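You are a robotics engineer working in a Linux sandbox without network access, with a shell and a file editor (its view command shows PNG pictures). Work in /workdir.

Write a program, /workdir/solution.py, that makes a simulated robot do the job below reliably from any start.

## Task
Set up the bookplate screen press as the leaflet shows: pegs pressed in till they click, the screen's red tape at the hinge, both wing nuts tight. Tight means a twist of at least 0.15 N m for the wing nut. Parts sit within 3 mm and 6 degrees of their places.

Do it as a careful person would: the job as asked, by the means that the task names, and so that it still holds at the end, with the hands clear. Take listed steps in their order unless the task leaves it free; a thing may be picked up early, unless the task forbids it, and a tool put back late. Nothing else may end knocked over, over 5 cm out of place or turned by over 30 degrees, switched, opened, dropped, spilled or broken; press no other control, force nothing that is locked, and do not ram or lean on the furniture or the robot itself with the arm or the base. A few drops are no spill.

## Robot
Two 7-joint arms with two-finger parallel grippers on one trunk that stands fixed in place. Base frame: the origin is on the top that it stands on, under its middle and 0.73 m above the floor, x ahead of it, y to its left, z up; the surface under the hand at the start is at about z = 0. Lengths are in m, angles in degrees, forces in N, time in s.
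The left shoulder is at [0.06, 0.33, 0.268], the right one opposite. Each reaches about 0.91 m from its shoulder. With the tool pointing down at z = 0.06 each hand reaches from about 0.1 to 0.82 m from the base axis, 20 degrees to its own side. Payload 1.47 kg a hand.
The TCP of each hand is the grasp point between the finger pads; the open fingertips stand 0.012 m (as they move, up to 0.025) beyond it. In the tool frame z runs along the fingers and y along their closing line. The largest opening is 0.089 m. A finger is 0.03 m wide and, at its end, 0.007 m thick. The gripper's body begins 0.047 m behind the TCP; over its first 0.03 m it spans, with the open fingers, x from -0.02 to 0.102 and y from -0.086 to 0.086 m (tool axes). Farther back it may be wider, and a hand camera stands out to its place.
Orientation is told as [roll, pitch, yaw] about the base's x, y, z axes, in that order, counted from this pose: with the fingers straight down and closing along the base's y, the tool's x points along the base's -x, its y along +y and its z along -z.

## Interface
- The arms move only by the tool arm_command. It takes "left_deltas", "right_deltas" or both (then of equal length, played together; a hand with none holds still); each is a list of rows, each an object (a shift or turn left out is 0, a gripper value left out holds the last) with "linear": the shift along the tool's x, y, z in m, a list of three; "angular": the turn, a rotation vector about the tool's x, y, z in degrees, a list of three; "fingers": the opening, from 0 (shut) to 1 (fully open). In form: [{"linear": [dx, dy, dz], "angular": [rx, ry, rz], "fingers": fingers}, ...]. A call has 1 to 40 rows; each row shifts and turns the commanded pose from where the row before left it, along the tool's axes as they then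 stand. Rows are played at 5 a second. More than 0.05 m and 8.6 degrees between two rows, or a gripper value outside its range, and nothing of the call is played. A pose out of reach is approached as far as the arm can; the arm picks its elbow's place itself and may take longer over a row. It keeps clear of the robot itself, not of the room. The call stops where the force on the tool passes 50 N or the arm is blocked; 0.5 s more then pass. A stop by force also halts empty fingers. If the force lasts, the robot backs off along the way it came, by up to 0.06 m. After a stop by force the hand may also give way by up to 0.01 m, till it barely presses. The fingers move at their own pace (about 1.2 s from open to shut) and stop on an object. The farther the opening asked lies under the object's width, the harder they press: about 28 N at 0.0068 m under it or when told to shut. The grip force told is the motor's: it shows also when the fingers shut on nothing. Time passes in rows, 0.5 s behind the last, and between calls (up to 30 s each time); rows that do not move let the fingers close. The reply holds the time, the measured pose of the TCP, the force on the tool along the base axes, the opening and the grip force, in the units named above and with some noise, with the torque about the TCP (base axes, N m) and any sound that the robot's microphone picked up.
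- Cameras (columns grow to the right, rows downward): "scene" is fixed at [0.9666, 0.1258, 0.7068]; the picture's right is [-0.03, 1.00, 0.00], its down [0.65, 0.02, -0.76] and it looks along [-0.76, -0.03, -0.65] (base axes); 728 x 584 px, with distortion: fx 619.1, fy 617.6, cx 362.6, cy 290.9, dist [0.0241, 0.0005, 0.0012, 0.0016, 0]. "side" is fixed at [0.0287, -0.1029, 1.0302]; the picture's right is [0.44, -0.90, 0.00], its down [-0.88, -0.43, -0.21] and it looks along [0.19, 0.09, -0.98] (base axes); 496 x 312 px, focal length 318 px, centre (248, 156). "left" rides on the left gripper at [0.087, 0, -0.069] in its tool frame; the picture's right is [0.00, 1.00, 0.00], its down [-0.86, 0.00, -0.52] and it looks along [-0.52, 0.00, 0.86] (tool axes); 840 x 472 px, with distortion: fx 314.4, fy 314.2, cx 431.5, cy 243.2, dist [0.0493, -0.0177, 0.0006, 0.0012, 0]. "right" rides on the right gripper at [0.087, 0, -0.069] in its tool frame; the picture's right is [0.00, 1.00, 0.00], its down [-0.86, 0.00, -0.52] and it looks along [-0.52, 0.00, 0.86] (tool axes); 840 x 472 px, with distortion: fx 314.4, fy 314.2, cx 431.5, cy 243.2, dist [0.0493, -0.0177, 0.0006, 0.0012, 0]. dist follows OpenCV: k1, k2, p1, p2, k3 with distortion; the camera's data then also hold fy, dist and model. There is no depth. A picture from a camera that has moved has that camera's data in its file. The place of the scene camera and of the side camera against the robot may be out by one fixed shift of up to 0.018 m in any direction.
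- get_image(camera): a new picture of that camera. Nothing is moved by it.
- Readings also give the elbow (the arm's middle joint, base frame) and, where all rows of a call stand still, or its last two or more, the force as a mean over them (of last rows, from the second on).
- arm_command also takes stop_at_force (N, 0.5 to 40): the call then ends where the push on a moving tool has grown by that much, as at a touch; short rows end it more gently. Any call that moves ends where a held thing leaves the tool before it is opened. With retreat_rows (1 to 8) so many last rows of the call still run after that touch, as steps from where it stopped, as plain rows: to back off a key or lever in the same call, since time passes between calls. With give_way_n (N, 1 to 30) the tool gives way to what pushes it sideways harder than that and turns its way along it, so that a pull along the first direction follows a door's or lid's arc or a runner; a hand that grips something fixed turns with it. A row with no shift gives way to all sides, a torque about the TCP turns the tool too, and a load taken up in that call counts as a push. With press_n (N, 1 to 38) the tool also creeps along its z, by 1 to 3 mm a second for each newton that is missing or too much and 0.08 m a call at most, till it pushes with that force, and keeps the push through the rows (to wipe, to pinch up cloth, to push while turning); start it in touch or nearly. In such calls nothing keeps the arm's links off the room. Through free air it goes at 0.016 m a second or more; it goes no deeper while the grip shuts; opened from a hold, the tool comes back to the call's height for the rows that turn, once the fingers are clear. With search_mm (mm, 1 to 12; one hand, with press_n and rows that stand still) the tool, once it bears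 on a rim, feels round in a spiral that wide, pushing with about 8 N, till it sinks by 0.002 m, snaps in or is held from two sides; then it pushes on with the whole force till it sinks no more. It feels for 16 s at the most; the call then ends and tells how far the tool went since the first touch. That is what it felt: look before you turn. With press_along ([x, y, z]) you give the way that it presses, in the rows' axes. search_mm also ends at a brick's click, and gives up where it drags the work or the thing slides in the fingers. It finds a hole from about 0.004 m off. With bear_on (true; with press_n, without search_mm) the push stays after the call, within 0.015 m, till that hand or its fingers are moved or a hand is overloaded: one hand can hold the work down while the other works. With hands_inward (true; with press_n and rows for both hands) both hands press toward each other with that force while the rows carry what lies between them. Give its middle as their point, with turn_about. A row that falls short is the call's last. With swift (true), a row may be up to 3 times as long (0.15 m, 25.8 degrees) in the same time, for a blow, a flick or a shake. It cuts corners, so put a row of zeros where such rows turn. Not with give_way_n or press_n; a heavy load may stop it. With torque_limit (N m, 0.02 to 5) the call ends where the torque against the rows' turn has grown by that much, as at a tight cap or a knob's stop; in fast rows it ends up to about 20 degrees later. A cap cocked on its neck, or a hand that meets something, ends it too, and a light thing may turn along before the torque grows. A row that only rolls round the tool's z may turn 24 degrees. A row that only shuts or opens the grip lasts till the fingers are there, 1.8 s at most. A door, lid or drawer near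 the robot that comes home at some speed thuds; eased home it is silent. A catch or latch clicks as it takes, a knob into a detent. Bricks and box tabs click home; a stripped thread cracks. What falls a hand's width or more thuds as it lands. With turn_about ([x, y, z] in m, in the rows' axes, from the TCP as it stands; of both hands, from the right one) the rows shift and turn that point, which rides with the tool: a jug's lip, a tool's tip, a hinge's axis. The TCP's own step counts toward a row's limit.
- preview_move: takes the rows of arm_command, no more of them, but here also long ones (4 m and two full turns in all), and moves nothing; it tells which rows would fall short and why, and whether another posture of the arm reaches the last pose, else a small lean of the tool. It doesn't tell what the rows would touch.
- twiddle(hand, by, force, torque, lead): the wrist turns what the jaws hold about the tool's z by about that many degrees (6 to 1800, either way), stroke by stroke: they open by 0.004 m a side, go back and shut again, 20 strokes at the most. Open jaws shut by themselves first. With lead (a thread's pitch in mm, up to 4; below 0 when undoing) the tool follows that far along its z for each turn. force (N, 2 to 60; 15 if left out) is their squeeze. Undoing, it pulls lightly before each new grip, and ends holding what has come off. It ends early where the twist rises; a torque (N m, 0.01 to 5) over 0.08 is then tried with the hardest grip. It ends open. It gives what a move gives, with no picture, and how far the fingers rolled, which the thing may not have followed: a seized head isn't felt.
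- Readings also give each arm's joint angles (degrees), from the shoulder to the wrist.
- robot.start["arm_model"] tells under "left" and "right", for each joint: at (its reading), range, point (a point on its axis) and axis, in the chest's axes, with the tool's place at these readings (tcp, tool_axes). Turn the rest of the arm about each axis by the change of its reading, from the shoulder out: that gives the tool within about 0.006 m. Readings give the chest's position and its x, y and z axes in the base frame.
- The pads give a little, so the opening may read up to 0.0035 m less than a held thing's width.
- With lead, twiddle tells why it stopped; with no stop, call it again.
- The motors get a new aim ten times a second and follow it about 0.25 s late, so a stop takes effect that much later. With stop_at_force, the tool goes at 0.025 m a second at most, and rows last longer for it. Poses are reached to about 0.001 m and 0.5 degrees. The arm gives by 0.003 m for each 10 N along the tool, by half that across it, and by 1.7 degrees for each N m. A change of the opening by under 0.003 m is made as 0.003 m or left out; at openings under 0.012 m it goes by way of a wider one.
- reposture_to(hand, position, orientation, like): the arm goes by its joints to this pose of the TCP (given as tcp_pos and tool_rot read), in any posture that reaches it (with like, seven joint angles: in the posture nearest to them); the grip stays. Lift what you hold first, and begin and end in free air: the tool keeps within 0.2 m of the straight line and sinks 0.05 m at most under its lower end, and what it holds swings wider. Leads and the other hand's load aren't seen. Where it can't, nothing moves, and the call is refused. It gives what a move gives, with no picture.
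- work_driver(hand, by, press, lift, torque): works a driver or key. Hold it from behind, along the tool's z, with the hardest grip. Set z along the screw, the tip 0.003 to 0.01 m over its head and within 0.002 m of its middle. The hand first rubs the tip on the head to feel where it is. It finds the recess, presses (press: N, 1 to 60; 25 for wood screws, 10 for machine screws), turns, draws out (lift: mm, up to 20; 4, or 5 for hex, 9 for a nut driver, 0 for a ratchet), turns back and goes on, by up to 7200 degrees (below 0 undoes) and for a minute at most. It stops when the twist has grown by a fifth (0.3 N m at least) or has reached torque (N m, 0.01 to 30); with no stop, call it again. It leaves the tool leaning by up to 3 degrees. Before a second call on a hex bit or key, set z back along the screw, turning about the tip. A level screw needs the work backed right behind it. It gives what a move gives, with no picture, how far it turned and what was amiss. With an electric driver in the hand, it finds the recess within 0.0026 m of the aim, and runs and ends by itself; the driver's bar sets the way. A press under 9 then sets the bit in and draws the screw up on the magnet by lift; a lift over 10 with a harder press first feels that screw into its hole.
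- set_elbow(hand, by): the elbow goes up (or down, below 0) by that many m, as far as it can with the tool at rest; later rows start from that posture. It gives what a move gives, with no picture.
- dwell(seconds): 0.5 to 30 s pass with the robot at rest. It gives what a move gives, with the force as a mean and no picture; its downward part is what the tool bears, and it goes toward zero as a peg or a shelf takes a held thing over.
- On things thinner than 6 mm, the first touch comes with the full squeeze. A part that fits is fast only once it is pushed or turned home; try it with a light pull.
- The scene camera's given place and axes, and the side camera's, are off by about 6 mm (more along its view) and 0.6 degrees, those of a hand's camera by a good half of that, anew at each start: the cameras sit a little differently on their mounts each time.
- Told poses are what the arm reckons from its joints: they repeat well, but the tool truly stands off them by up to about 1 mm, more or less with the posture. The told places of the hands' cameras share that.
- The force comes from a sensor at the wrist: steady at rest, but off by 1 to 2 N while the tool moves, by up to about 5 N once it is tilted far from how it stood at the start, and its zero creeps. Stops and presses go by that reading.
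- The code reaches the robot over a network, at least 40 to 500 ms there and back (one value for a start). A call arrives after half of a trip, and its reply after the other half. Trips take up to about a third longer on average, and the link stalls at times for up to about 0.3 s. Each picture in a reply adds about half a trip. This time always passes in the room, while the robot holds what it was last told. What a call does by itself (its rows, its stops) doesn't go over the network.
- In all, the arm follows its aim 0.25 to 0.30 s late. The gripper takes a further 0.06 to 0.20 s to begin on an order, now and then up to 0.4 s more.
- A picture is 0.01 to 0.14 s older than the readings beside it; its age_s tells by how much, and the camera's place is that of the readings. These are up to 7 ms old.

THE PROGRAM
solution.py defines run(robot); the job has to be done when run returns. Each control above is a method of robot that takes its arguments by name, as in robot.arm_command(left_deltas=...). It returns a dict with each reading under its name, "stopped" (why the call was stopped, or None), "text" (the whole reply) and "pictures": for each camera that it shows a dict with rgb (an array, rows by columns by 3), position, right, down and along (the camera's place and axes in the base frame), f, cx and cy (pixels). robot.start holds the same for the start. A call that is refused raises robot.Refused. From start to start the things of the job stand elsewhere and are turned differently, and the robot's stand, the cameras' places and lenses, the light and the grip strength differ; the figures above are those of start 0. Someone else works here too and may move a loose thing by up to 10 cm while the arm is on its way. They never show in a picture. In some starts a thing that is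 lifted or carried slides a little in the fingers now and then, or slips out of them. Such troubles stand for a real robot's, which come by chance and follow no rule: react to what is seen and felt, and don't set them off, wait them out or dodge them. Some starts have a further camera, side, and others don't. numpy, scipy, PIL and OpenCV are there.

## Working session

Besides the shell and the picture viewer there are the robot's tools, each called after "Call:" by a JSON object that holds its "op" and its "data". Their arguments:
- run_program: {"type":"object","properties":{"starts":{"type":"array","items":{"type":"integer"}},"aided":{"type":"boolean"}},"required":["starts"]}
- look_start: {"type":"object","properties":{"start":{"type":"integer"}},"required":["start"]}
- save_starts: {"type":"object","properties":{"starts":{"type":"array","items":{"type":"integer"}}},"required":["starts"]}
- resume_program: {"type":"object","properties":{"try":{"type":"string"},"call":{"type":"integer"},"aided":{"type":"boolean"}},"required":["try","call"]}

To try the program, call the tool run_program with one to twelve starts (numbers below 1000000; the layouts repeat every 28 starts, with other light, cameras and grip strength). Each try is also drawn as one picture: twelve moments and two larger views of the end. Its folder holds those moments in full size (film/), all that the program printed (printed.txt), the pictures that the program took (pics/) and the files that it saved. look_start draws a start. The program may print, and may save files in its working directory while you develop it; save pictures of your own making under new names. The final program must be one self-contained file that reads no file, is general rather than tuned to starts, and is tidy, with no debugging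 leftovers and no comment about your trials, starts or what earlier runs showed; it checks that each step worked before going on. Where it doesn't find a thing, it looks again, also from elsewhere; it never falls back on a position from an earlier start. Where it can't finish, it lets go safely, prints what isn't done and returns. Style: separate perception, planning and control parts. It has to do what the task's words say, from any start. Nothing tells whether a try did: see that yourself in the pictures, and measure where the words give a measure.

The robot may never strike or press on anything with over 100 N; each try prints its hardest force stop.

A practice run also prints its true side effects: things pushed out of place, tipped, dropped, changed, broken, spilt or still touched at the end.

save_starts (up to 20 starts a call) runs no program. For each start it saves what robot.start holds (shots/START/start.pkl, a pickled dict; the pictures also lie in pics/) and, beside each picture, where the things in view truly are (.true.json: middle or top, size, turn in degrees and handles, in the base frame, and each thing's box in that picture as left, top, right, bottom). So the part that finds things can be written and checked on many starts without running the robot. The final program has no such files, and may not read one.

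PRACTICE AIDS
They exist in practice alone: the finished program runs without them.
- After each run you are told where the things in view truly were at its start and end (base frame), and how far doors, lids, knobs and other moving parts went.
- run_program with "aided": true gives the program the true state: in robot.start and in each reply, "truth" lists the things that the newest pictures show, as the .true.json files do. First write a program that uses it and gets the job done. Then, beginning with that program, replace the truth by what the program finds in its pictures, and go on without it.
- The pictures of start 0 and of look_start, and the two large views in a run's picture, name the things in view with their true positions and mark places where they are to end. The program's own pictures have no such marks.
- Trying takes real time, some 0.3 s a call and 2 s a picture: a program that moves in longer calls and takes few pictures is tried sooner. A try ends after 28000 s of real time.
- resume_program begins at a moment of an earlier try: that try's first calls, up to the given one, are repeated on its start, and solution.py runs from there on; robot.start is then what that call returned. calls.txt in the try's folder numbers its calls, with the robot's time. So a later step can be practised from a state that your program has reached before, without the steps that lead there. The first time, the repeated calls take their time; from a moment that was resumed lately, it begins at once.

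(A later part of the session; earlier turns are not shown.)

View /tmp/m.png

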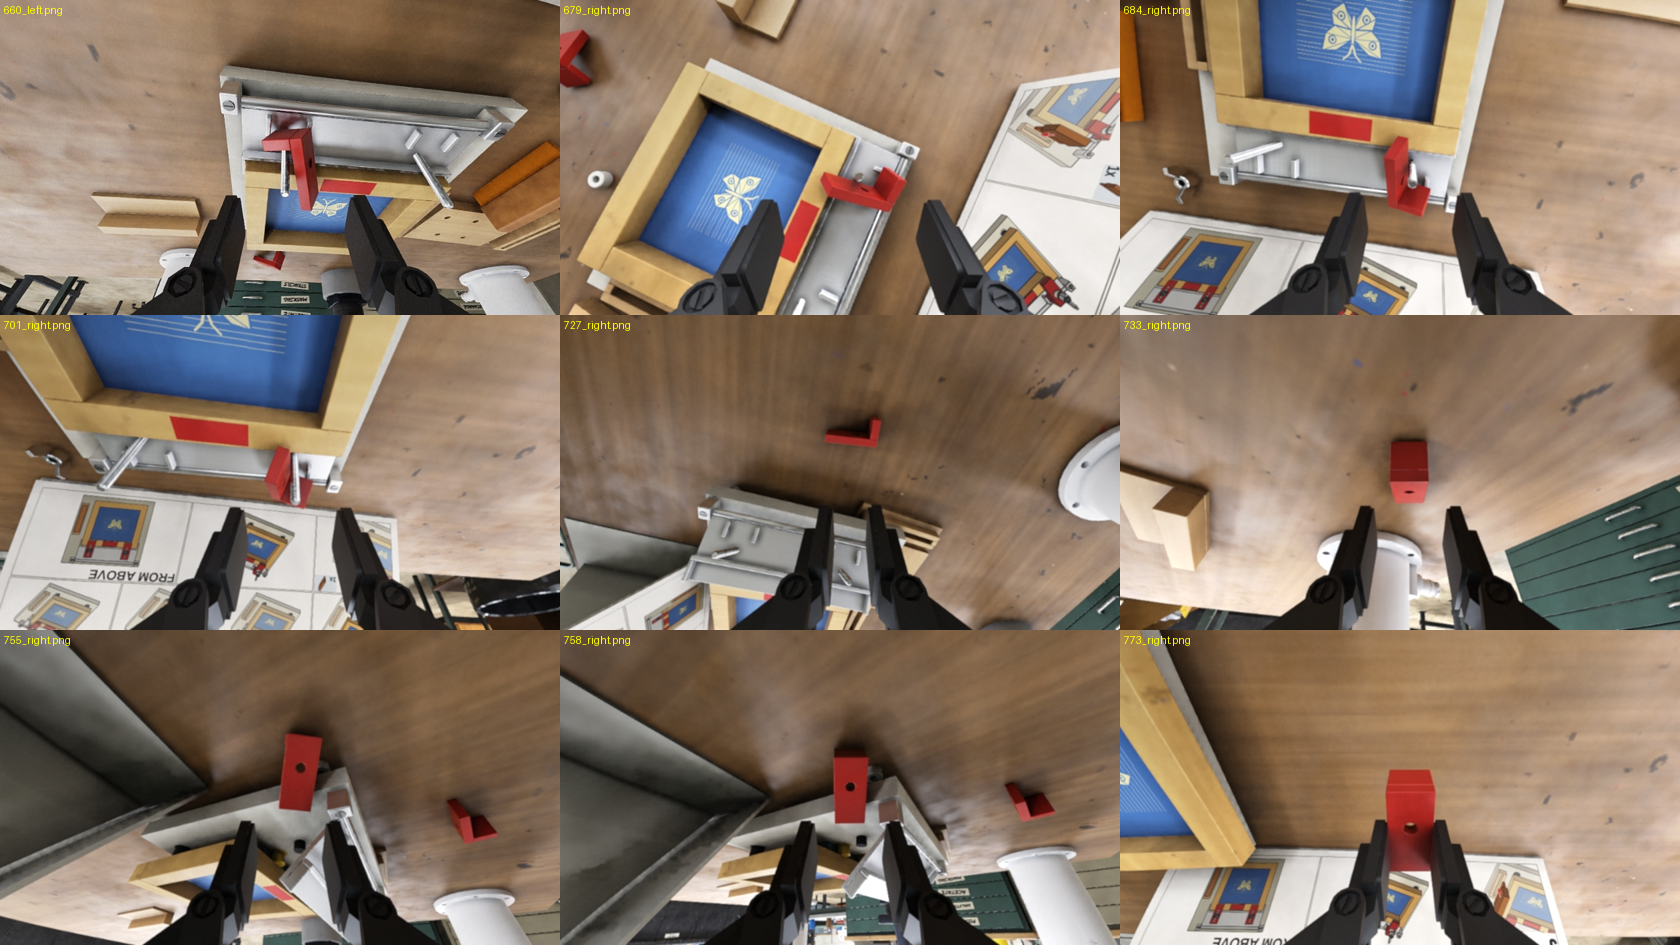

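```bash
cd /workdir && cat src/32_choice.py
```

```text
STAND_OFF = 45 * MM
LIFT = 16 * MM
HOVER = 10 * MM
HANDOVER_GAP = 9 * MM
DEAREST = 3.0


def raised(pose, height):
    return shift(z=height) @ pose


def backed(tool, distance):
    return tool @ shift(z=-distance)


def way_out(tool):
    """The poses through which a part is lifted: straight up, then back along the fingers."""
    return [raised(tool, LIFT), backed(raised(tool, LIFT), STAND_OFF - LIFT)]


def load_skin(load):
    """Points on a held part, in the tool frame."""
    shape = load.kind.shape
    dabs = [dabs[:, 0] for dabs in shape.dabs.values()]
    return transform(load.pose, np.vstack([shape.corners, *dabs]))


def all_round(kind, choices):
    """Some grasps in each of the turns that leave a kind of thing looking the same."""
    return [replace(grasp, tips=twin @ grasp.tips) for grasp in choices for twin in kind.twins]


def from_above(tool):
    """Whether the fingers point down well enough, and close level enough, to work on a table."""
    return tool[2, 2] < -0.45 and abs(tool[2, 1]) < 0.3


def nominal_load(kind, grasp):
    return Load(kind, invert(grasp.tool), grasp.width)


def seating_tools(load, seat):
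    """The tool poses with which a held part sits in a seat."""
    return [seat @ twin @ invert(load.pose) for twin in load.kind.twins]


def nearest(poses, pose):
    """Of some poses, the one that is turned least from another."""
    return max(poses, key=lambda other: np.trace(other[:3, :3].T @ pose[:3, :3]))


@dataclass
class Plan:
    """A tool pose that was chosen for one arm.

    A pick also has its grasp, and tells whether the other hand is to take the thing over and
    whether there is room to draw it back along the fingers.
    """
    side: str
    tool: np.ndarray
    joints: np.ndarray
    opening: float
    cost: float
    grasp: Grasp = None
    passed_on: bool = False
    draws_back: bool = True


def cheapest_of(plans):
    return min(filter(None, plans), key=lambda plan: plan.cost, default=None)


class Planner:
    """Chooses tool poses for one arm: easy to reach and with room round the hand.

    Poses near the shunned ones, which have failed before, count as dearer.
    """

    def __init__(self, side, kinematics, blocks, shunned=()):
        self.side, self.kinematics, self.shunned = side, kinematics, shunned
        self.for_links, self.for_load = Obstacles(blocks), Obstacles(blocks + kinematics.column())
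        self.for_hand = Obstacles(self.for_load.blocks + kinematics.keep_out())
        self.mast = Obstacles(MAST)

    def crowding(self, way, joints, opening):
        """Zero where the arm has plenty of room along some poses, infinite where it has none.

        The joints are those of the first and the last pose.
        """
        fingers, body = hand_skin(opening)
        if any(self.for_hand.clearance(transform(pose, fingers), enough=2 * MM) < 0.8 * MM
               for pose in way):
            return np.inf
        links = self.kinematics.link_spheres(joints)
        room = min(self.for_links.clearance(links, Kinematics.LINK_RADIUS),
                   *[self.for_hand.clearance(transform(pose, body)) for pose in way])
        if room < 4 * MM:
            return np.inf
        beside = self.for_hand.clearance(transform(raised(way[0], 5 * MM), fingers), enough=7 * MM)
        berth = min(self.mast.clearance(transform(way[0], body), enough=65 * MM) - 20 * MM,
                    self.mast.clearance(links, Kinematics.LINK_RADIUS))
        return (max(0, 1 - beside / (7 * MM)) + max(0, 1 - room / (25 * MM))
                + 0.7 * np.clip((45 * MM - berth) / (15 * MM), 0, 1))

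    def cheapest(self, ways, openings, costs=0.0, limit=np.inf, allowed=lambda tool, grasp: True,
                 choices=None):
        """The best of some ways, each a list of poses of which the first is the goal, or None.

        Of a way's openings the first is the best; the others are for lack of room. The choices
        are the grasps that belong to the ways.
        """
        if not len(ways):
            return None
        ways, openings = np.array(ways), np.minimum(MAX_OPENING, openings).round(3)
        openings = np.broadcast_to(openings, (len(ways), openings.shape[-1]))
        joints, reached = self.kinematics.solve(ways[:, 0])
        ends, also_reached = self.kinematics.solve(ways[:, -1], joints)
        strains = np.maximum(self.kinematics.strain(joints), self.kinematics.strain(ends))
        costs = np.where(reached & also_reached & (strains < 1), costs + 1.5 * strains, np.inf)
        for failed in self.shunned:
            costs += [2 * close(way[0], failed, 20 * MM, 12) for way in ways]
        best = None
        for k in np.argsort(costs):
            if costs[k] >= limit:
                break
            tool, grasp = ways[k, 0], choices and choices[k]
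            for rank, opening in enumerate(openings[k] if allowed(tool, grasp) else ()):
                cost = (costs[k] + 0.3 * rank ** 2
                        + self.crowding(ways[k], [joints[k], ends[k]], opening))
                if cost < limit:
                    best, limit = Plan(self.side, tool, joints[k], opening, cost, grasp), cost
                if cost < costs[k] + 0.4:
                    break
        return best

    def sight(self, target, distance, yaw, lean):
        """A pose from which the camera has a free view of a point, if possible the one asked."""
        def unhidden(tool, _):
            eye = transform(tool, CAMERA_SEAT)
            points = level_grid(target + (0, 0, 10 * MM), 12 * MM, 12 * MM).reshape(-1, 3)
            return not any(block.hides(points, eye).any() and block.distance(target) > 8 * MM
                           for block in self.for_load.blocks)

        swerves = list(itertools.product(range(-160, 181, 20), (0, -15, 15, 30)))
        ways = [[sight_pose(target, distance, yaw + round_by, lean + lean_by)]
                for round_by, lean_by in swerves]
        return self.cheapest(ways, [MAX_OPENING], np.abs(swerves).sum(1) / 150, allowed=unhidden)

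    def pick(self, thing, choices, limit=np.inf, near=None):
        """The best way to apply one of some grasps to a thing, if need be near a tool pose."""
        def has_room(tool, stage):
            lifted = points + (way_out(tool)[stage] - tool)[:3, 3]
            return self.for_load.clearance(lifted, enough=4 * MM) > needed

        def takes_it_alone(tool, grasp):
            shut = transform(raised(tool, 2.5 * MM), hand_skin(round(grasp.width, 3))[0])
            return self.for_hand.clearance(shut, enough=2 * MM) > 0.8 * MM and has_room(tool, 0)

        pose, points = thing.level_pose, load_skin(thing)
        beside = self.for_load.clearance(points + 4 * MM * UP, enough=4 * MM)
        needed = np.clip(beside - 0.7 * MM, -2 * MM, 3 * MM)
        choices = [grasp for grasp in choices if from_above(tool := pose @ grasp.tool)
                   and (near is None or close(tool, near, 12 * MM, 12))]
        ways = [[backed(tool, STAND_OFF * share) for share in (0, 0.4, 1)] + way_out(tool)
                for tool in (pose @ grasp.tool for grasp in choices)]
        openings = [grasp.width + grasp.slack + np.array([14, 7, 4]) * MM for grasp in choices]
        plan = self.cheapest(ways, openings, np.array([grasp.cost for grasp in choices]), limit,
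                             takes_it_alone, choices)
        return plan and replace(plan, draws_back=has_room(plan.tool, 1))

    def put(self, load, seat):
        """The best way to set a held part into a seat."""
        ways = [[raised(tool, (load.kind.rims[0] + HOVER) * share) for share in (0, 0.5, 1)]
                for tool in seating_tools(load, seat)]
        return self.cheapest(ways, load.width + np.array([8, 4]) * MM)

    def set_down(self, load, like, places, costs):
        """The best way to lay a held part on one of some places, the same way up as in a pose."""
        shape = load.kind.shape
        rest = shift(*-transform(like, shape.middle)[:2],
                     -transform(like, shape.corners)[:, 2].min()) @ like
        tool = rest @ invert(load.pose)
        lowest = transform(tool, np.vstack(finger_boxes(load.width + 7 * MM))).min(0)[2]
        tools = [shift(*place) @ turn("z", yaw) @ raised(tool, max(MM, 1.5 * MM - lowest))
                 for place in places for yaw in range(0, 360, 30)]
        return self.cheapest([[tool, *way_out(tool)] for tool in tools],
                             load.width + np.array([14, 7]) * MM, np.repeat(costs, 12))

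    def screw(self, nut):
        """The tool pose halfway through a stroke of half a turn on a nut; the camera faces out."""
        away = nut[:3, 3] - self.kinematics.base
        tool = (shift(*nut[:3, 3]) @ turn("z", 180 + np.degrees(np.arctan2(away[1], away[0])))
                @ NUT_GRIP.tool)
        way = [tool @ turn("z", angle) for angle in (0, -45, 45, -90, 90)]
        return self.cheapest([way], [WING_ROOM])


def hands_fit(giver_opening, taker, taker_opening):
    """The room between two hands at a handover; taker is one tool's pose in the other's frame."""
    giver = Obstacles([Block.around(np.eye(4), corners)
                       for corners in finger_boxes(giver_opening) + HAND_BOXES])
    fingers, body = hand_skin(taker_opening)
    return min(min(giver.clearance(transform(backed(taker, back), fingers)),
                   giver.clearance(transform(backed(taker, back), body)) - 8 * MM)
               for back in (0, 15 * MM, STAND_OFF))


def plan_handover(giver, taker, load, seat):
    """Plans for two arms by which a held part passes to a grasp that can seat it, or None."""
    options = []
    for grasp in (grasp for grasp in load.kind.puts if slant(grasp.tips) < 20):
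        put = taker.put(nominal_load(load.kind, grasp), seat)
        for twin in load.kind.twins if put else ():
            other = load.pose @ twin @ grasp.tool
            if np.abs(other[:3, 1]).max() > 0.992:
                room = hands_fit(load.width + HANDOVER_GAP, other, grasp.width + HANDOVER_GAP)
                blind = other[2, 0] < -0.5
                if room > MM:
                    options.append((put.cost + grasp.cost + blind - min(room / (10 * MM), 0.5),
                                    other, grasp))
    best, least = None, np.inf
    for cost, other, grasp in sorted(options, key=lambda option: option[0])[:4]:
        give, take = meeting(giver, taker, load, other, grasp)
        if give and (total := cost + give.cost + take.cost) < least:
            best, least = (give, replace(take, grasp=grasp, cost=total)), total
    return best


def meeting(giver, taker, load, other, grasp):
    """Where two hands best meet, both slanting down, with the taker at a pose on the giver."""
    across = np.array([0, 0, 1]) - other[:3, 2]
    up = -np.array([0, 0, 1]) - other[:3, 2]
    up = up if np.linalg.norm(up) > 0.3 else np.array([1.0, 0, 0])
    axes = np.array([across, np.cross(up, across), np.cross(across, np.cross(up, across))])
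    frame = rigid((axes / np.linalg.norm(axes, axis=1, keepdims=True)).T,
                  transform(load.pose, load.kind.shape.middle))
    toward = 90 * np.sign(taker.kinematics.base[1])
    tools = np.array([shift(x, y, z) @ turn("z", toward + yaw) @ turn("x", roll) @ invert(frame)
                      for x in (0.2, 0.26, 0.32) for y in (-0.08, 0, 0.08) for z in (0.11, 0.15)
                      for yaw in (-50, -25, 0, 25, 50) for roll in (-25, 0, 25)])
    costs = tools[:, 2, 3]
    for planner, poses in ((giver, tools), (taker, tools @ other)):
        joints, reached = planner.kinematics.solve(poses)
        costs = costs + np.where(reached, planner.kinematics.strain(joints), np.inf)
    best, least = (None, None), 2.5
    for tool in tools[np.argsort(costs)[:40]]:
        plans = [planner.cheapest([[pose, backed(pose, 2 * STAND_OFF)]],
                                  [width + HANDOVER_GAP], limit=min(least, 1.5))
                 for planner, pose, width in ((giver, tool, load.width),
                                              (taker, tool @ other, grasp.width))]
        if all(plans) and (cost := sum(plan.cost for plan in plans)) < least:
            best, least = plans, cost
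        if least < 0.4:
            break
    return best


def plan_fetch(planners, thing, seat):
    """The pick with which a thing can be brought to a seat, by one hand if possible, or None."""
    kind, best, least = thing.kind, None, DEAREST
    for grasp in sorted(kind.puts, key=lambda grasp: grasp.cost):
        for planner in planners:
            pick = planner.pick(thing, all_round(kind, [grasp]), least)
            put = pick and planner.put(nominal_load(kind, grasp), seat)
            if put and pick.cost + put.cost < least:
                best, least = pick, pick.cost + put.cost
    if best:
        return best
    for grasp in kind.takes:
        for planner, other in (planners, planners[::-1]):
            pick = planner.pick(thing, all_round(kind, [grasp]), least)
            passing = pick and plan_handover(planner, other, nominal_load(kind, grasp), seat)
            if passing and pick.cost + passing[1].cost < least:
                best, least = replace(pick, passed_on=True), pick.cost + passing[1].cost
    return best


def loose_grasps(thing):
    """Grasps from all round that will do for moving a thing, though they may turn it a little."""
    corners = transform(thing.level_pose, thing.kind.shape.corners)
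    height = max(corners[:, 2].min() + 1.3 * MM, corners[:, 2].max() - 30 * MM)
    _, sides, along = cv2.minAreaRect(np.float32(corners[:, :2] / MM))
    along += 90 * (sides[1] > sides[0])
    end = np.clip(max(sides) / 2 - 8, 0, 18)
    leans = LEANS + (-37, 37, -45, 45, -60, 60)
    for skew in range(-90, 90, 15):
        base = shift(*thing.middle[:2], height) @ turn("z", along + skew)
        span = 2 * np.abs(transform(invert(base), corners)[:, 1]).max() / MM
        width = min(span, max(sides) if abs(skew) > 60 else min(sides))
        places = [(0, leans), *((offset, [0]) for offset in (-10, 10, -15, 15))]
        places += [] if skew else [(-end, leans), (end, leans)]
        for offset, its_leans in places if span < MAX_OPENING / MM - 7 else ():
            cost = span / min(sides) - 1 + abs(offset) / min(30, max(sides))
            yield from grasps(invert(thing.level_pose) @ base @ at(offset), width, its_leans,
                              BOTH_WAYS, cost, span - width + 1)


def rightings(thing):
    """The turns that tip a thing toward upright if none of its grasps suits the way it lies."""
    kind, pose = thing.kind, thing.level_pose
    if any(from_above(tool := pose @ grasp.tool) and slant(tool) < 40
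           for grasp in all_round(kind, [*kind.puts, *kind.takes])):
        return [np.eye(4)]
    upside_down = pose[2, 2] < -0.7
    axis = pose[:3, 0] * (1, 1, 0) if upside_down else np.cross(pose[:3, 2], UP)
    tip = min(np.arccos(pose[2, 2]), np.radians(75)) * axis / np.linalg.norm(axis)
    return [nudge(np.r_[0, 0, 0, way * tip])
            for way in ((1, -1) if upside_down or kind is SPACER else (1,))]


def easiest(turns, tool):
    """Of some turns, the one that leaves a tool pointing down best."""
    return min(turns, key=lambda tip: (tip @ tool)[2, 2])


def plan_shift(planners, thing):
    """The best pick with which a thing can be moved to another place on the table, or None.

    Grasps with which it can be righted on the way come first.
    """
    turns, pose, choices = rightings(thing), thing.level_pose, []
    for grasp in [*all_round(thing.kind, thing.kind.puts), *loose_grasps(thing)]:
        tipped = easiest(turns, pose @ grasp.tool) @ pose
        tool = tipped @ grasp.tool
        room = (transform(tool, np.vstack(HAND_BOXES))[:, 2].min()
                - transform(tipped, thing.kind.shape.corners)[:, 2].min())
        effort = (slant(tool) / 50) ** 2 if from_above(tool) and room > 5 * MM else 4
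        choices.append(replace(grasp, cost=grasp.cost + effort))
    return cheapest_of(planner.pick(thing, choices) for planner in planners)


def free_places(planners, bench, kind, shun):
    """Roomy places on the table within easy reach of both arms, away from a point, with costs."""
    grid, blocks = bench.grid, bench.blocks() + bench.walls
    blocks += [block for planner in planners for block in planner.kinematics.column()]
    room = np.min([block.distance(grid + (0, 0, height)) for block in blocks
                   for height in (5 * MM, 90 * MM)], axis=0)
    room = np.minimum(room, bench.inset(grid)) - kind.shape.radius
    reaches = np.array([np.linalg.norm((grid - planner.kinematics.base)[:, :2], axis=1)
                        for planner in planners])
    costs = (2 * np.maximum(0, 1 - room / (55 * MM)) + 10 * np.maximum(0, 0.27 - reaches.min(0))
             + 2 * np.maximum(0, reaches.max(0) - 0.6) + 3 * np.maximum(0, reaches.min(0) - 0.5))
    away = np.linalg.norm((grid - shun)[:, :2], axis=1) - kind.shape.radius
    fit = (room > 12 * MM) & (away > 40 * MM)
    order = np.flatnonzero(fit)[np.argsort(costs[fit])][:30]
    return grid[order], costs[order]


def probe_offsets(radius):
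    """Small shifts round a middle, the middle first, with which to feel for a hole."""
    angles = np.radians([0, 180, 60, 240, 120, 300])
    return [np.zeros(2), *(radius * np.c_[np.cos(angles), np.sin(angles)])]
```

```bash
cd /workdir && cat src/12_parts.py; grep -n "JAW\|STUD\|DOWEL\|HINGE" src/10_shapes.py; cat dev/inject.py
```

```text
# ---- The loose things

@dataclass(eq=False)
class Grasp:
    """A way to hold a part: the frame between the fingertips in the part's frame.

    The slack is what a part that lies askew between the fingers adds to its width.
    """
    tips: np.ndarray
    width: float
    cost: float = 0.0
    slack: float = 0.0

    @property
    def tool(self):
        return self.tips @ shift(z=-finger_reach(self.width))


def grasps(base, width, leans=(0,), yaws=(0,), cost=0.0, slack=0.0):
    """The grasps at one place; base lies between the fingertips with its z toward the hand.

    A leaning pad keeps its lower corner level with the base and close to it.
    """
    found = []
    for yaw, lean in itertools.product(yaws, leans):
        corner = min(PAD_HALF_WIDTH, 2.5 * MM / np.tan(np.radians(abs(lean) + 1e-6)))
        tips = (base @ turn("z", yaw) @ shift(x=np.sign(lean) * corner) @ turn("y", lean)
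                @ shift(x=-np.sign(lean) * PAD_HALF_WIDTH) @ DOWN)
        found.append(Grasp(tips, width * MM, cost + abs(lean) / 50, slack * MM))
    return found


@dataclass(eq=False)
class Kind:
    """A kind of loose thing.

    paint:    the colour by which it is looked for
    rests:    its poses at rest over the table's origin
    period:   the least turn about its z that leaves it looking the same
    spreads:  how far it may lie off a guessed pose, along (mm) and about (degrees) each axis
    clarity:  the least match of its outline that is believed
    seats:    its places on the press, in the board's frame
    rims:     heights above a seat at which it catches if it is off to one side, the top one first
    play:     the height above a seat at which a light push leaves it
    puts:     grasps with which it can be set into a seat
    takes:    further grasps, which call for the other hand to take it over
    """
    name: str
    shape: Shape
    paint: str
    rests: list
    period: float = 360
    spreads: tuple = (5, 5, 0.5, 0.5, 0.5, 8)
    clarity: float = 0.5
    seats: list = ()
    rims: tuple = ()
    play: float = 0.0
    puts: list = ()
    takes: list = ()

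    @property
    def twins(self):
        """The turns that leave it looking the same."""
        return [turn("z", yaw) for yaw in np.arange(0, 360, self.period)]

    @property
    def entry(self):
        """The height above a seat under which it has surely gone in."""
        return max(self.play + 2.8 * MM, min(self.rims[-1] - 2.5 * MM, 6 * MM))


def at(x=0.0, y=0.0, z=0.0):
    return shift(x * MM, y * MM, z * MM)


ROUND = 15
LEANS = (0, -15, 15, -30, 30)
BOTH_WAYS = (0, 180)
ON_ITS_SIDE = turn("x", 90)
UPSIDE_DOWN = turn("x", 180)
FROM_THE_SIDE = invert(ON_ITS_SIDE)


def bevelled(radius, height):
    return turned((radius - 0.7, 0), (radius, 0.7), (radius, height - 0.7), (radius - 0.7, height))


def peg(paint, radius, height, holes):
    """A peg's frame lies on its axis under its head."""
    shape = Shape(1.5, (paint, bevelled(radius, height)),
                  (None, drum(2.5, (-9.6, 0), sides=12)))
    shank = FROM_THE_SIDE @ turn("z", 90) @ at(x=17, z=-5)
    return Kind(f"{paint} peg", shape, paint, period=ROUND,
                rests=[at(z=14), at(z=radius) @ ON_ITS_SIDE, at(z=height) @ UPSIDE_DOWN],
                seats=[shift(*hole) for hole in holes], rims=(10 * MM,), play=4 * MM,
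                puts=grasps(at(z=5), 2 * radius, LEANS),
                takes=grasps(shank, 6, yaws=BOTH_WAYS) + grasps(at(z=-2) @ UPSIDE_DOWN, 6))


def wing(side):
    contour = [(5, 0.6), (9.4, 1.8), (18, 10.4), (18.1, 18.5), (12, 19.4), (5, 11.6)]
    return np.array([(side * x, y, z) for x, z in contour for y in (-1.5, 1.5)]) * MM


YELLOW_PEG = peg("yellow", 7, 13, YELLOW_HOLES)
BLACK_PEG = peg("black", 8, 14, BLACK_HOLES)
PEGS = YELLOW_PEG, BLACK_PEG
PLATEN = Kind(
    "platen", Shape(3, ("teal", box((-29, 29), (-46, 46), (0.3, 11.7))),
                    (None, spot(3.35, 11.7, (0, 36))), (None, spot(3.35, 11.7, (0, -36)))),
    "teal", [at()], period=180, seats=[at(-122, 0, 20)], rims=(13 * MM, 6 * MM),
    puts=grasps(at(z=2), 58, LEANS, [90]))
SCREEN = Kind(
    "screen", Shape(5, ("pine", box((55, 75), (-85, 85), (0.3, 19.7))),
                    ("pine", box((-75, -55), (-85, 85), (0.3, 19.7))),
                    ("pine", box((-55, 55), (65, 85), (0.3, 19.7))),
                    ("pine", box((-55, 55), (-85, -65), (0.3, 19.7))),
                    ("blue", box((-55, 55), (-65, 65), (0, 0.5))),
                    ("red", box((55, 72.8), (-22, 22), (19.7, 20)))),
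    "blue", [at()], seats=[at(-122.6, 0, 34)], rims=(9 * MM,),
    puts=[grasp for bar in (at(0, 75, 4), at(0, -75, 4), at(-65, 0, 4) @ turn("z", 90))
          for grasp in grasps(bar, 20, LEANS, BOTH_WAYS)])
JAW = Kind(
    "jaw", Shape(2, ("red", box((-31.8, 21.8), (-11.9, 11.9), (0.2, 7.8))),
                 ("red", box((14.2, 21.8), (-11.9, 11.9), (-19.8, 0.2))), (None, spot(3.5, 7.8))),
    "red", [at(z=12.8) @ turn("y", -23), at(z=26), at(z=12) @ ON_ITS_SIDE,
            at(z=12) @ FROM_THE_SIDE, at(z=8) @ UPSIDE_DOWN],
    spreads=(5, 5, 2, 4, 4, 8), seats=[shift(*stud) @ at(z=54) for stud in STUDS],
    rims=(30 * MM, 7 * MM), puts=grasps(at(z=2), 24, LEANS, BOTH_WAYS))
SPACER = Kind(
    "spacer", Shape(1.5, ("white", drum(8.1, (0.75, 8.25))), (None, spot(3.25, 8.25)),
                    (None, spot(3.25, 0.7))),
    "white", [at(), at(z=8) @ ON_ITS_SIDE], period=ROUND, clarity=0.62,
    seats=[shift(*stud) @ at(z=62) for stud in STUDS], rims=(22 * MM,),
    puts=grasps(at(z=1.4), 16, LEANS))
NUT = Kind(
    "wing nut", Shape(1.5, ("steel", drum(6.8, (0.2, 10.8))), ("steel", wing(1)),
                      ("steel", wing(-1)), (None, spot(3.2, 10.8))),
    "steel", [at(), at(z=19.5) @ UPSIDE_DOWN,
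              *(at(z=7) @ ON_ITS_SIDE @ turn("z", roll) for roll in (0, -18, 18))],
    period=180, clarity=0.4,
    seats=[shift(*stud) @ at(z=71) for stud in STUDS], rims=(13 * MM,), play=6.7 * MM,
    puts=grasps(at(z=2), 14, LEANS) + grasps(at(z=2), 14, yaws=(-14, 14), cost=0.3),
    takes=grasps(FROM_THE_SIDE @ turn("z", 90) @ at(x=-8, z=-6.7), 36, yaws=BOTH_WAYS))
NUT_GRIP, = grasps(at(z=3), 14)
WING_ROOM = 46 * MM
THREAD_LEAD = 1.2 * MM
SQUEEGEE = Kind(
    "squeegee", Shape(3, ("beech", np.vstack([box((-44.8, 44.8), (-8, 8), (22, 49.5)),
                                              box((-42, 42), (-5.2, 5.2), [52])])),
                      ("orange", box((-44.8, 44.8), (-2.9, 2.9), (0, 22)))),
    "orange", [at(), at(z=8) @ ON_ITS_SIDE], period=180, spreads=(5, 5, 1.5, 3, 3, 8), clarity=0.45,
    seats=[shift(*SLOT)], rims=(12 * MM,),
    puts=[grasp for x in (0, -12, 12, -25, 25)
          for grasp in grasps(at(x, 0, 36), 16, LEANS, cost=abs(x) / 60)],
    takes=[grasp for x in (-32, 32)
           for grasp in grasps(FROM_THE_SIDE @ at(x, -26, -5.5), 52, yaws=BOTH_WAYS)])
RACK = Kind("peg rack", Shape(5, ("pine", box((-90, 48), (-57, 29), (0, 14))),
                              ("pine", box((52, 90), (-54, 58), (0, 5))),
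                              ("pine", box((61, 83), (-50, 54), (5, 21)))),
            "pine", [at()], clarity=0.55)
JAW_REST = Kind("jaw rest", Shape(5, ("pine", box((-62, 62), (-30, 30), (0, 6))),
                                  ("pine", box((-62, 62), (-30, -10), (6, 26)))),
                "pine", [at()], clarity=0.6)


@dataclass(eq=False)
class Load:
    """A thing in a hand: its pose in the tool frame and the opening at which it is held.

    The rest is a pose in which it can be let go of.
    """
    kind: Kind
    pose: np.ndarray
    width: float
    rest: np.ndarray = None


STEPS = [YELLOW_PEG, BLACK_PEG, PLATEN, SCREEN, JAW, SPACER, NUT, SQUEEGEE]
48:STUDS = np.array([(-32, 55, 0), (-32, -55, 0)]) * MM
# practice only: opens the fingers during some carries, to exercise the recovery code
def more_spies(robot,wrap,tr):
    if RESUME: return
    seed=int(robot.start['pictures']['left']['rgb'].sum())%100000; rng=np.random.default_rng(seed)
    names=['yellow peg 2','black peg 1','platen','screen','jaw 1','jaw 2','spacer 1','spacer 2','wing nut 1','wing nut 2','squeegee']
    todo=set(rng.choice(names,3,replace=False)); sweep,hop=Hand.sweep,Hand._hop; S={'n':-1}
    def new_sweep(h,way,goal):
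        S['n']=-1
        if h.load and robot.tag in todo:
            n=sum(int(Router.swing(a,b)/Hand.HOP)+1 for a,b in zip(way,way[1:])); S['n']=int(rng.choice([1,n,n,max(1,n-1),int(rng.integers(1,n+1))])); todo.discard(robot.tag)
        return sweep(h,way,goal)
    def new_hop(h,*a):
        hop(h,*a); S['n']-=1
        if S['n']==0 and h.load:
            robot.note('INJECT',h.load.kind.name,h.pose[:3,3]*1e3); h.grip(h.opening+8*MM); h.grip(0)
            dump_state(JOB,robot,f"{KK-1}d"); robot.note('STATE',f"{KK-1}d",'call',robot.n); h.check_load()
    Hand.sweep,Hand._hop=new_sweep,new_hop
```

```bash
cd /workdir && cat src/24_bench.py
```

```text
BOARD_CLARITY = 0.25


def locate_leaflet(views, board):
    """The leaflet's pose, from the border of its pale face against the table."""
    def contrast(poses, inner, outer):
        total = np.zeros(len(poses))
        points = np.array([transform(pose @ LEAFLET_LEAN, np.r_[inner, outer]) for pose in poses])
        for view in views:
            pale, free = (view.sample(mask, points).reshape(len(poses), 2, -1)
                          for mask in (view.paints["steel"], view.free))
            total += ((pale[:, 0] - pale[:, 1]) * free.min(1)).sum(1)
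        return poses[total.argmax()]

    def lower_edge(z):
        return box([0], range(-120, 121, 10), [z])

    def side_edges(y):
        return box([0], (-y, y), range(5, 120, 6))

    half = LEAFLET_HALF_WIDTH / MM
    pose = contrast([board @ at(x) @ turn("z", yaw) for x in range(40, 110)
                     for yaw in range(-5, 6)], lower_edge(3), lower_edge(-2))
    return contrast([pose @ at(y=y) for y in range(-130, 131)],
                    side_edges(half - 3), side_edges(half + 3))


@dataclass(eq=False)
class Thing:
    """A thing, where it was last seen, how clearly, in which views and on what level.

    A part on the press has a seat and is fast once it needs no more pushing or turning; its pose
    is in the board's frame. The visits count how often a camera was sent to make sure of it.
    """
    kind: Kind
    pose: np.ndarray
    score: float = 0.0
    views: list = ()
    floor: float = 0.0
    seat: np.ndarray = None
    fast: bool = False
    visits: int = 0

    @property
    def height(self):
        """How far it stands above its seat."""
        return self.pose[2, 3] - self.seat[2, 3]

    @property
    def middle(self):
        return transform(self.pose, self.kind.shape.middle)

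    @property
    def sure(self):
        """Whether it showed too clearly to be something else."""
        return self.score > self.kind.clarity + 0.37

    @property
    def roll(self):
        """How far a wing nut on its side has rolled toward one wing."""
        lying = self.kind is NUT and slant(self.pose) > 60
        return float(np.degrees(np.arctan(self.pose[2, 0] / self.pose[2, 1]))) if lying else 0.0

    @property
    def level_pose(self):
        return self.pose @ turn("z", -self.roll)

    @property
    def blocks(self):
        return self.kind.shape.blocks(self.pose)

    def overlaps(self, other):
        """Whether two things take the same room, so that one of them must be a mistake."""
        sizes = self.kind.shape.radius, other.kind.shape.radius
        alike = bool(self.kind.seats) == bool(other.kind.seats)
        return alike and max(sizes) < 2.5 * min(sizes) and (
            np.linalg.norm((self.middle - other.middle)[:2]) < 0.6 * max(sizes))


def fit_resting(kind, sight, views, span, others, floor=0.0, keep=4):
    """The best fit of a thing that rests or leans on a line of sight, given by two points."""
    guesses = []
    for rest in kind.rests:
        middle = transform(shift(z=floor) @ rest, kind.shape.middle)
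        place = sight[0] + (sight[1] - sight[0]) * (middle - sight[0])[2] / (sight[1] - sight[0])[2]
        period = kind.period if slant(rest) < 1 else 360
        guesses += [shift(*place) @ turn("z", yaw) @ shift(*-middle) @ shift(z=floor) @ rest
                    for yaw in range(0, max(1, period - 9), 10)]
    middles = np.array([transform(pose, kind.shape.middle) for pose in guesses])
    depths = np.min([block.distance(middles) for block in others], axis=0)
    guesses = [pose for pose, depth in zip(guesses, depths) if depth > min(0, depths.max() - MM)]
    fitter = Fitter(kind.shape, guesses[0], views, others, span)
    return fitter.loosen(fitter.search(guesses, kind.spreads, keep=keep), 0.12)


def fit_closely(thing, sight, views, others):
    """The best fit near a known thing, with each of its rests tried by itself."""
    kind = thing.kind
    return max((fit_resting(replace(kind, rests=[rest]), sight, views,
                            0.4 * kind.shape.radius + 4 * MM, others, thing.floor, keep=2)
                for rest in kind.rests), key=lambda fit: fit.score)


def fit_load(views, load, height_known=False):
    """Where a held part is in the tool frame now; it may have slid or swung between the pads.

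    The hand's own camera does not tell a shift along the line of sight, so the part is taken to
    have slid downward unless its height is known from a touch.
    """
    tool = views[0].tool
    pose = tool @ load.pose
    axes = (turn("z", heading(tool, 1) - 90) @ turn("x", np.degrees(np.arcsin(tool[2, 1]))))[:3, :3]
    spreads = (2, 1, 0.2, 0.5, 3, 0.5) if height_known else (0.5, 1, 2, 0.5, 3, 0.5)
    fitter = Fitter(load.kind.shape, pose, [view.carried_to(tool) for view in views])
    fit = fitter.refine(pose, np.minimum(spreads, (2, 1, 2, 0.5, 0.7, 0.5)), axes)
    along = np.clip(transform(load.pose, load.kind.shape.middle)[0], -11 * MM, 11 * MM)
    grip = tool @ shift(along, 0, finger_reach(load.width) - 5 * MM)
    slides = (np.outer(np.arange(-6, 7, 1.5), axes[:, 0]) if height_known
              else np.outer(np.arange(-10.5, 4, 1.5), UP))
    guesses = [shift(*slide * MM) @ grip @ turn("y", swing) @ invert(grip) @ pose
               for slide in slides for swing in range(-30, 31, 6)]

    def belief(fit):
        return fit.score - min(0.2, 0.015 * gap(fit.pose, pose)[1])

    slid = fitter.refine(max(map(fitter.judge, guesses), key=belief).pose, spreads, axes)
    return invert(tool) @ (slid if belief(slid) > belief(fit) + 0.05 else fit).pose


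def fit_seated(kind, seat, view, others):
    """The best fit of a part in a seat, at any height that its play allows."""
    fitter = Fitter(kind.shape, seat, [view], others)
    guesses = [seat @ shift(z=height) @ turn("z", yaw)
               for height in np.arange(0, kind.play + MM, 1.5 * MM)
               for yaw in (range(0, 180, 10) if kind is NUT else [0])]
    best = sorted(map(fitter.judge, guesses), key=lambda fit: -fit.score)[:3]
    fit = max((fitter.refine(fit.pose, (0.5, 0.5, 1.5, 1, 1, 3), reach=2.5) for fit in best),
              key=lambda fit: fit.score)
    return fit if kind.play else fitter.loosen(fit, 0.06)


def fit_offered(views, kind, pose):
    """Where a part is that one hand holds out, from views of both hands."""
    fitter = Fitter(kind.shape, pose, views, span=6 * MM)
    fit = fitter.refine(pose, (1, 1, 1, 2, 2, 2), reach=4)
    found = fitter.search([pose], (3, 3, 3, 5, 5, 5), views[-1].pose[:3, :3])
    return (found if found.score > fit.score + 0.08 else fit).pose


class Bench:
    """What is known of the press, of the things round it and of the room.

    Till the board is found, the leaflet and the wall cover all the places where they may stand.
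    """
    SEARCH_ORDER = [SCREEN, PLATEN, JAW, YELLOW_PEG, BLACK_PEG, RACK, JAW_REST, SPACER, NUT,
                    SQUEEGEE]
    BROAD = BOARD, PLATEN.shape, SCREEN.shape, RACK.shape, JAW_REST.shape

    def __init__(self, free_to_y):
        self.board, self.loose, self.fitted, self.fallen = None, [], [], set()
        self.leaflet = leaflet_blocks(shift(0.46), 0.5)
        self.walls = [Block.around(shift(0.37, free_to_y), box((0, 600), (-400, 0), (0, 900)))]

    def set_board(self, board):
        """Lays out the room round the board, which stands at the same place in it at first."""
        self.board, self.table = board, board
        self.leaflet = leaflet_blocks(board @ at(55), 0.29)
        self.walls = [Block.around(board, box((-40, 600), (-1000, -600), (0, 900))),
                      Block.around(board, box((270, 600), (-900, 900), (0, 900)))]
        grid = transform(board, level_grid((-0.15, 0, 0), 0.6, 25 * MM)).reshape(-1, 3)
        self.grid = grid[self.inset(grid) > 0]
        self.seen = np.zeros(len(self.grid))

    def inset(self, points):
        """How far some points lie inside the table's edge."""
        local = transform(invert(self.table), points)[:, :2]
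        return np.minimum(local - TABLE_TOP.min(0)[:2], TABLE_TOP.max(0)[:2] - local).min(1)

    def fitted_blocks(self, but=None):
        return [block for part in self.fitted if part is not but
                for block in part.kind.shape.blocks(self.board @ part.pose)]

    def press_blocks(self, but=None):
        return [] if self.board is None else BOARD.blocks(self.board) + self.fitted_blocks(but)

    def loose_blocks(self, but=None):
        return [block for thing in self.loose if thing is not but for block in thing.blocks]

    def blocks(self, but=None):
        """Everything that stands on the table."""
        return MAST + self.leaflet + self.press_blocks(but) + self.loose_blocks(but)

    def bodies(self, broad):
        """Shapes and poses of the known things on which another may come to lie, or of the rest."""
        bodies = [(BOARD, self.board), *((thing.kind.shape, thing.pose) for thing in self.loose),
                  *((part.kind.shape, self.board @ part.pose) for part in self.fitted)]
        return [(shape, pose) for shape, pose in bodies if (shape in self.BROAD) == broad]

    def body_blocks(self, broad):
        return [block for shape, pose in self.bodies(broad) for block in shape.blocks(pose)]

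    def floors(self, points):
        """The height at which a small thing would lie over each of some points."""
        return np.max([block.top(points) for block in self.body_blocks(True)], axis=0)

    @property
    def spots(self):
        """Where a small thing would be over each point of the grid."""
        return self.grid + np.outer(self.floors(self.grid) + 8 * MM, UP)

    def known(self, kind):
        return [thing for thing in self.loose if thing.kind is kind]

    def add_part(self, kind, seat):
        """Notes that a part of a kind has come into a seat; returns it."""
        self.fitted.append(Thing(kind, seat, seat=seat, fast=kind not in (*PEGS, SCREEN, NUT)))
        return self.fitted[-1]

    def part_in(self, seat):
        return next((part for part in self.fitted if part.seat is seat), None)

    def missing(self, kind):
        """How many things of a kind are neither on the press nor surely known to lie somewhere."""
        counted = self.fitted + [thing for thing in self.loose if thing.sure]
        return max(0, max(1, len(kind.seats)) - sum(thing.kind is kind for thing in counted))

    def doubt(self, place):
        """Marks the surroundings of a place as wanting a new look."""
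        away = np.linalg.norm((self.grid - place)[:, :2], axis=1)
        self.seen = np.where(away < 0.16, np.minimum(self.seen, 6 * (away - 0.16)), self.seen)

    def lose(self, kind, place):
        """Notes that a thing fell near a place; it may now lie on top of others."""
        self.fallen.add(kind)
        self.doubt(place)

    def next_to_see(self, reachable):
        """The middle of the patch that most wants a look; it then counts as tried."""
        spots = self.spots
        bare = np.min([block.distance(spots) for block in self.blocks() + self.walls], 0) > 0
        want = np.exp(-2 * self.seen) * bare * reachable(self.grid)
        near = np.linalg.norm(self.grid[:, None, :2] - self.grid[:, :2], axis=2) < 0.08
        best = ((near @ want) * np.sqrt(want)).argmax()
        self.seen += 0.3 * near[best]
        return spots[best]

    def measure_board(self, views, blocks=()):
        """The board's pose as the arm that took some close views reckons it there, or None."""
        fitter = Fitter(BOARD, self.board, views, [*self.fitted_blocks(), *self.loose_blocks(),
                                                   *blocks], span=25 * MM)
        spreads = (2, 2, 0.7, 0.15, 0.15, 0.7)
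        fit = max((fitter.refine(self.board, spreads, reach=reach) for reach in (3, 8)),
                  key=lambda fit: fit.edge)
        if fit.edge < BOARD_CLARITY + 0.15:
            guesses = [shift(*step) @ self.board @ turn("z", yaw) for yaw in range(-24, 25, 6)
                       for step in level_grid(np.zeros(3), 0.1, 0.05).reshape(-1, 3)]
            moved = fitter.search(guesses, (5, 5, 0.7, 0.15, 0.15, 3))
            fit = max(fit, replace(moved, edge=moved.edge - 0.2), key=lambda fit: fit.edge)
        if fit.edge < BOARD_CLARITY:
            return None
        self.board = shift(*fit.pose[:2, 3]) @ turn("z", heading(fit.pose))
        return fit.pose

    def inspect(self, part, view):
        """Measures a part that was set into its seat; tells whether it is there."""
        kind, seat, board = part.kind, part.seat, self.measure_board([view])
        if board is None:
            return False
        others = self.blocks(but=part)
        fit = fit_seated(kind, board @ seat, view, others)
        if kind in PEGS and not part.fast:      # its head looks much the same on its side
            sight = view.eye, transform(fit.pose, kind.shape.middle)
            lying = replace(kind, rests=[rest for rest in kind.rests if 45 < slant(rest) < 135])
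            if fit_resting(lying, sight, [view], 9 * MM, others, BOARD_TOP).score > fit.score:
                return False
        off = invert(board @ seat) @ fit.pose
        askew = slant(off) if kind is NUT or kind.period == ROUND else gap(np.eye(4), off)[1]
        highest = kind.rims[0] if kind.play and not part.fast else 3 * MM
        if (fit.edge < kind.clarity or not fit.convinces(kind, expected=True) or askew > 5.5
                or np.linalg.norm(off[:2, 3]) > 2.8 * MM or not -3 * MM < off[2, 3] < highest):
            return False
        part.pose = seat @ off
        if part.fast:
            part.pose = shift(z=-part.height) @ part.pose
        return True

    def unclaimed(self, view, kind, but=None):
        """A view in which no known thing of a kind can be taken for another one."""
        poses = [self.board @ part.pose for part in self.fitted if part.kind is kind]
        poses += [thing.pose for thing in self.known(kind) if thing.sure and thing is not but]
        blocks = [block for pose in poses for block in kind.shape.blocks(pose)]
        return view.without(blocks) if blocks else view

    def remeasure(self, thing, view):
        """Measures a thing anew in a close view; tells whether it is still there."""
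        kind, others = thing.kind, self.blocks(but=thing)
        view = self.unclaimed(view, kind, but=thing)
        single = Fitter(kind.shape, thing.pose, [view], others)
        sight, views = (view.eye, thing.middle), [view, *thing.views]
        known = Fitter(kind.shape, thing.pose, views, others).refine(thing.pose, kind.spreads)
        found = fit_closely(thing, sight, views, others)
        joint = found if found.score > known.score + 0.04 else known
        fit = single.refine(joint.pose, np.minimum(kind.spreads, (2, 2, 0.5, 2, 2, 4)))
        alone = fit_closely(thing, sight, [view], others) if thing.views else found
        if alone.score > fit.score + 0.15:
            fit, views = alone, [view]
        agrees = np.linalg.norm(transform(fit.pose, kind.shape.middle) - thing.middle) < 4 * MM
        lenient = replace(kind, clarity=min(kind.clarity, 0.45))
        if not fit.convinces(lenient if agrees and thing.sure else kind, expected=True):
            self.forget(thing)
            return False
        thing.pose, thing.views = fit.pose, views[:2]
        thing.score = max(fit.merit, agrees * thing.score)
        return True

    def forget(self, thing):
        self.loose.remove(thing)
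        self.doubt(thing.middle)

    def review(self, view):
        """Checks the things that a view should show; then looks for missing ones."""
        for thing in list(self.loose):
            kind, distance = thing.kind, np.linalg.norm(view.eye - thing.middle)
            if view.shows(thing.middle[None])[0] and distance < 0.4:
                fitter = Fitter(kind.shape, thing.pose, [view], self.blocks(but=thing))
                fit = fitter.refine(thing.pose, kind.spreads, reach=5)
                if fit.share > 0.7 and fit.clarity < 0.75 * kind.clarity:
                    self.forget(thing)
                elif fit.share > 0.7 and distance < 0.26 and not thing.sure:
                    self.remeasure(thing, view)
        self.discover([view])

    def discover(self, views):
        """Looks in some views for all the things that are missing."""
        for atop, by_colour, kind in itertools.product((False, True), (True, False),
                                                       self.SEARCH_ORDER):
            if self.missing(kind) and (kind in self.fallen or not atop):
                self._discover(kind, views, [seed for view in views
                                             for seed in self._seeds(kind, view, by_colour, atop)])
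            unsure = [thing for thing in self.known(kind) if not thing.sure]
            for thing in sorted(unsure, key=lambda thing: -thing.score)[2 * self.missing(kind):]:
                self.loose.remove(thing)
        for view in views:
            closeness = np.minimum(1, (0.27 / np.linalg.norm(self.grid - view.eye, axis=1)) ** 2)
            self.seen += closeness * view.shows(self.spots, self.blocks() + view.robot)

    def _discover(self, kind, views, seeds):
        radius, blocks, found = kind.shape.radius, self.blocks(), []
        for _, misfit, place, floor, view in sorted(seeds, key=lambda seed: seed[0])[:12]:
            if all(np.linalg.norm((thing.middle - place)[:2]) > radius or thing.score < 1
                   for thing in found):
                witnesses = sorted((v for v in views if v is not view and v.shows(place[None])[0]),
                                   key=lambda v: np.linalg.norm(v.eye - place))[:1]
                witnesses = [self.unclaimed(witness, kind) for witness in (view, *witnesses)]
                fit = fit_resting(kind, (view.eye, place), witnesses,
                                  (0.4 + misfit) * radius + 2 * MM, blocks, floor)
                thing = Thing(kind, fit.pose, fit.merit, witnesses, floor)
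                if (fit.convinces(kind) and fit.merit > kind.clarity + 0.05
                        and self.inset([thing.middle]) > 6 * MM
                        and all(block.distance(thing.middle) > 6 * MM for block in view.robot)):
                    found.append(thing)
        for thing in sorted(found, key=lambda thing: -thing.score):
            rivals = [other for other in self.loose if other.overlaps(thing)]
            if self.missing(kind) and all(other.score < thing.score for other in rivals):
                self.loose = [other for other in self.loose if other not in rivals] + [thing]

    def _unexplained(self, kind, view, by_colour, atop):
        """The mask of a kind's colour, or of all edges, where no known thing explains them.

        It covers either the open table or the tops of the broad things.
        """
        def cover(blocks, grow):
            return view.cover([block.corners for block in blocks], grow)

        mask = view.paints[kind.paint] if by_colour else np.linalg.norm(view.edges, axis=2) > 0.5
        mask = np.uint8(mask) & np.uint8(view.free) & view.cover([transform(self.table, TABLE_TOP)])
        mask &= 1 - cover(MAST + self.leaflet + view.robot + self.body_blocks(False), 3)
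        if not atop:
            stands = [thing for thing in self.loose if by_colour and kind.seats
                      and not thing.kind.seats]
            return mask & (1 - cover(self.press_blocks() + [
                block for thing in self.loose if thing not in stands for block in thing.blocks], 3))
        for shape, pose in () if by_colour else self.bodies(True):
            mask &= 1 - Sketch(view, shape, pose).strokes()
        return mask & cover(self.body_blocks(True), 3 + int(kind.shape.radius / MM))

    def _seeds(self, kind, view, by_colour, atop):
        """Rank, misfit, place and floor of each unexplained patch of about the right size."""
        mask = cv2.morphologyEx(self._unexplained(kind, view, by_colour, atop), cv2.MORPH_CLOSE,
                                disc(3))
        radius = kind.shape.radius
        height = transform(kind.rests[-1 if atop else 0], kind.shape.middle)[2]
        for contour in cv2.findContours(mask, cv2.RETR_LIST, cv2.CHAIN_APPROX_SIMPLE)[0]:
            if len(contour) > 3:
                rim = np.float32(view.ground(contour.astype(float), height)[:, :2])
                middle, sides, _ = cv2.minAreaRect(rim)
                size = np.hypot(*sides) / (2 * radius)
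                if 0.4 < size < 1.9 + 0.4 * atop and min(sides) > 0.15 * radius:
                    place = np.r_[middle, height]
                    floor = self._floor_along(view.eye, place, radius) if atop else 0.0
                    nearer = floor / (view.eye[2] - height)
                    place += nearer * (view.eye - place)
                    misfit = abs(size * (1 - nearer) - 1)
                    if (distance := np.linalg.norm(view.eye - place)) < 0.62:
                        yield distance + 0.2 * misfit, misfit, place, floor, view

    def _floor_along(self, eye, place, radius):
        """The level on which a thing lies that an eye sees as if at a place on the table."""
        levels = np.arange(60, -1, -2) * MM
        middles = place + np.outer(levels / (eye - place)[2], eye - place)
        footprint = level_grid(np.zeros(3), 0.4 * radius, 0.4 * radius).reshape(-1, 1, 3)
        floors = self.floors((middles + footprint).reshape(-1, 3)).reshape(len(footprint), -1)
        floors = np.median(floors, axis=0)
        first = np.argmax(floors > levels - MM)
        return min(floors[first], levels[first] + 2 * MM)
```

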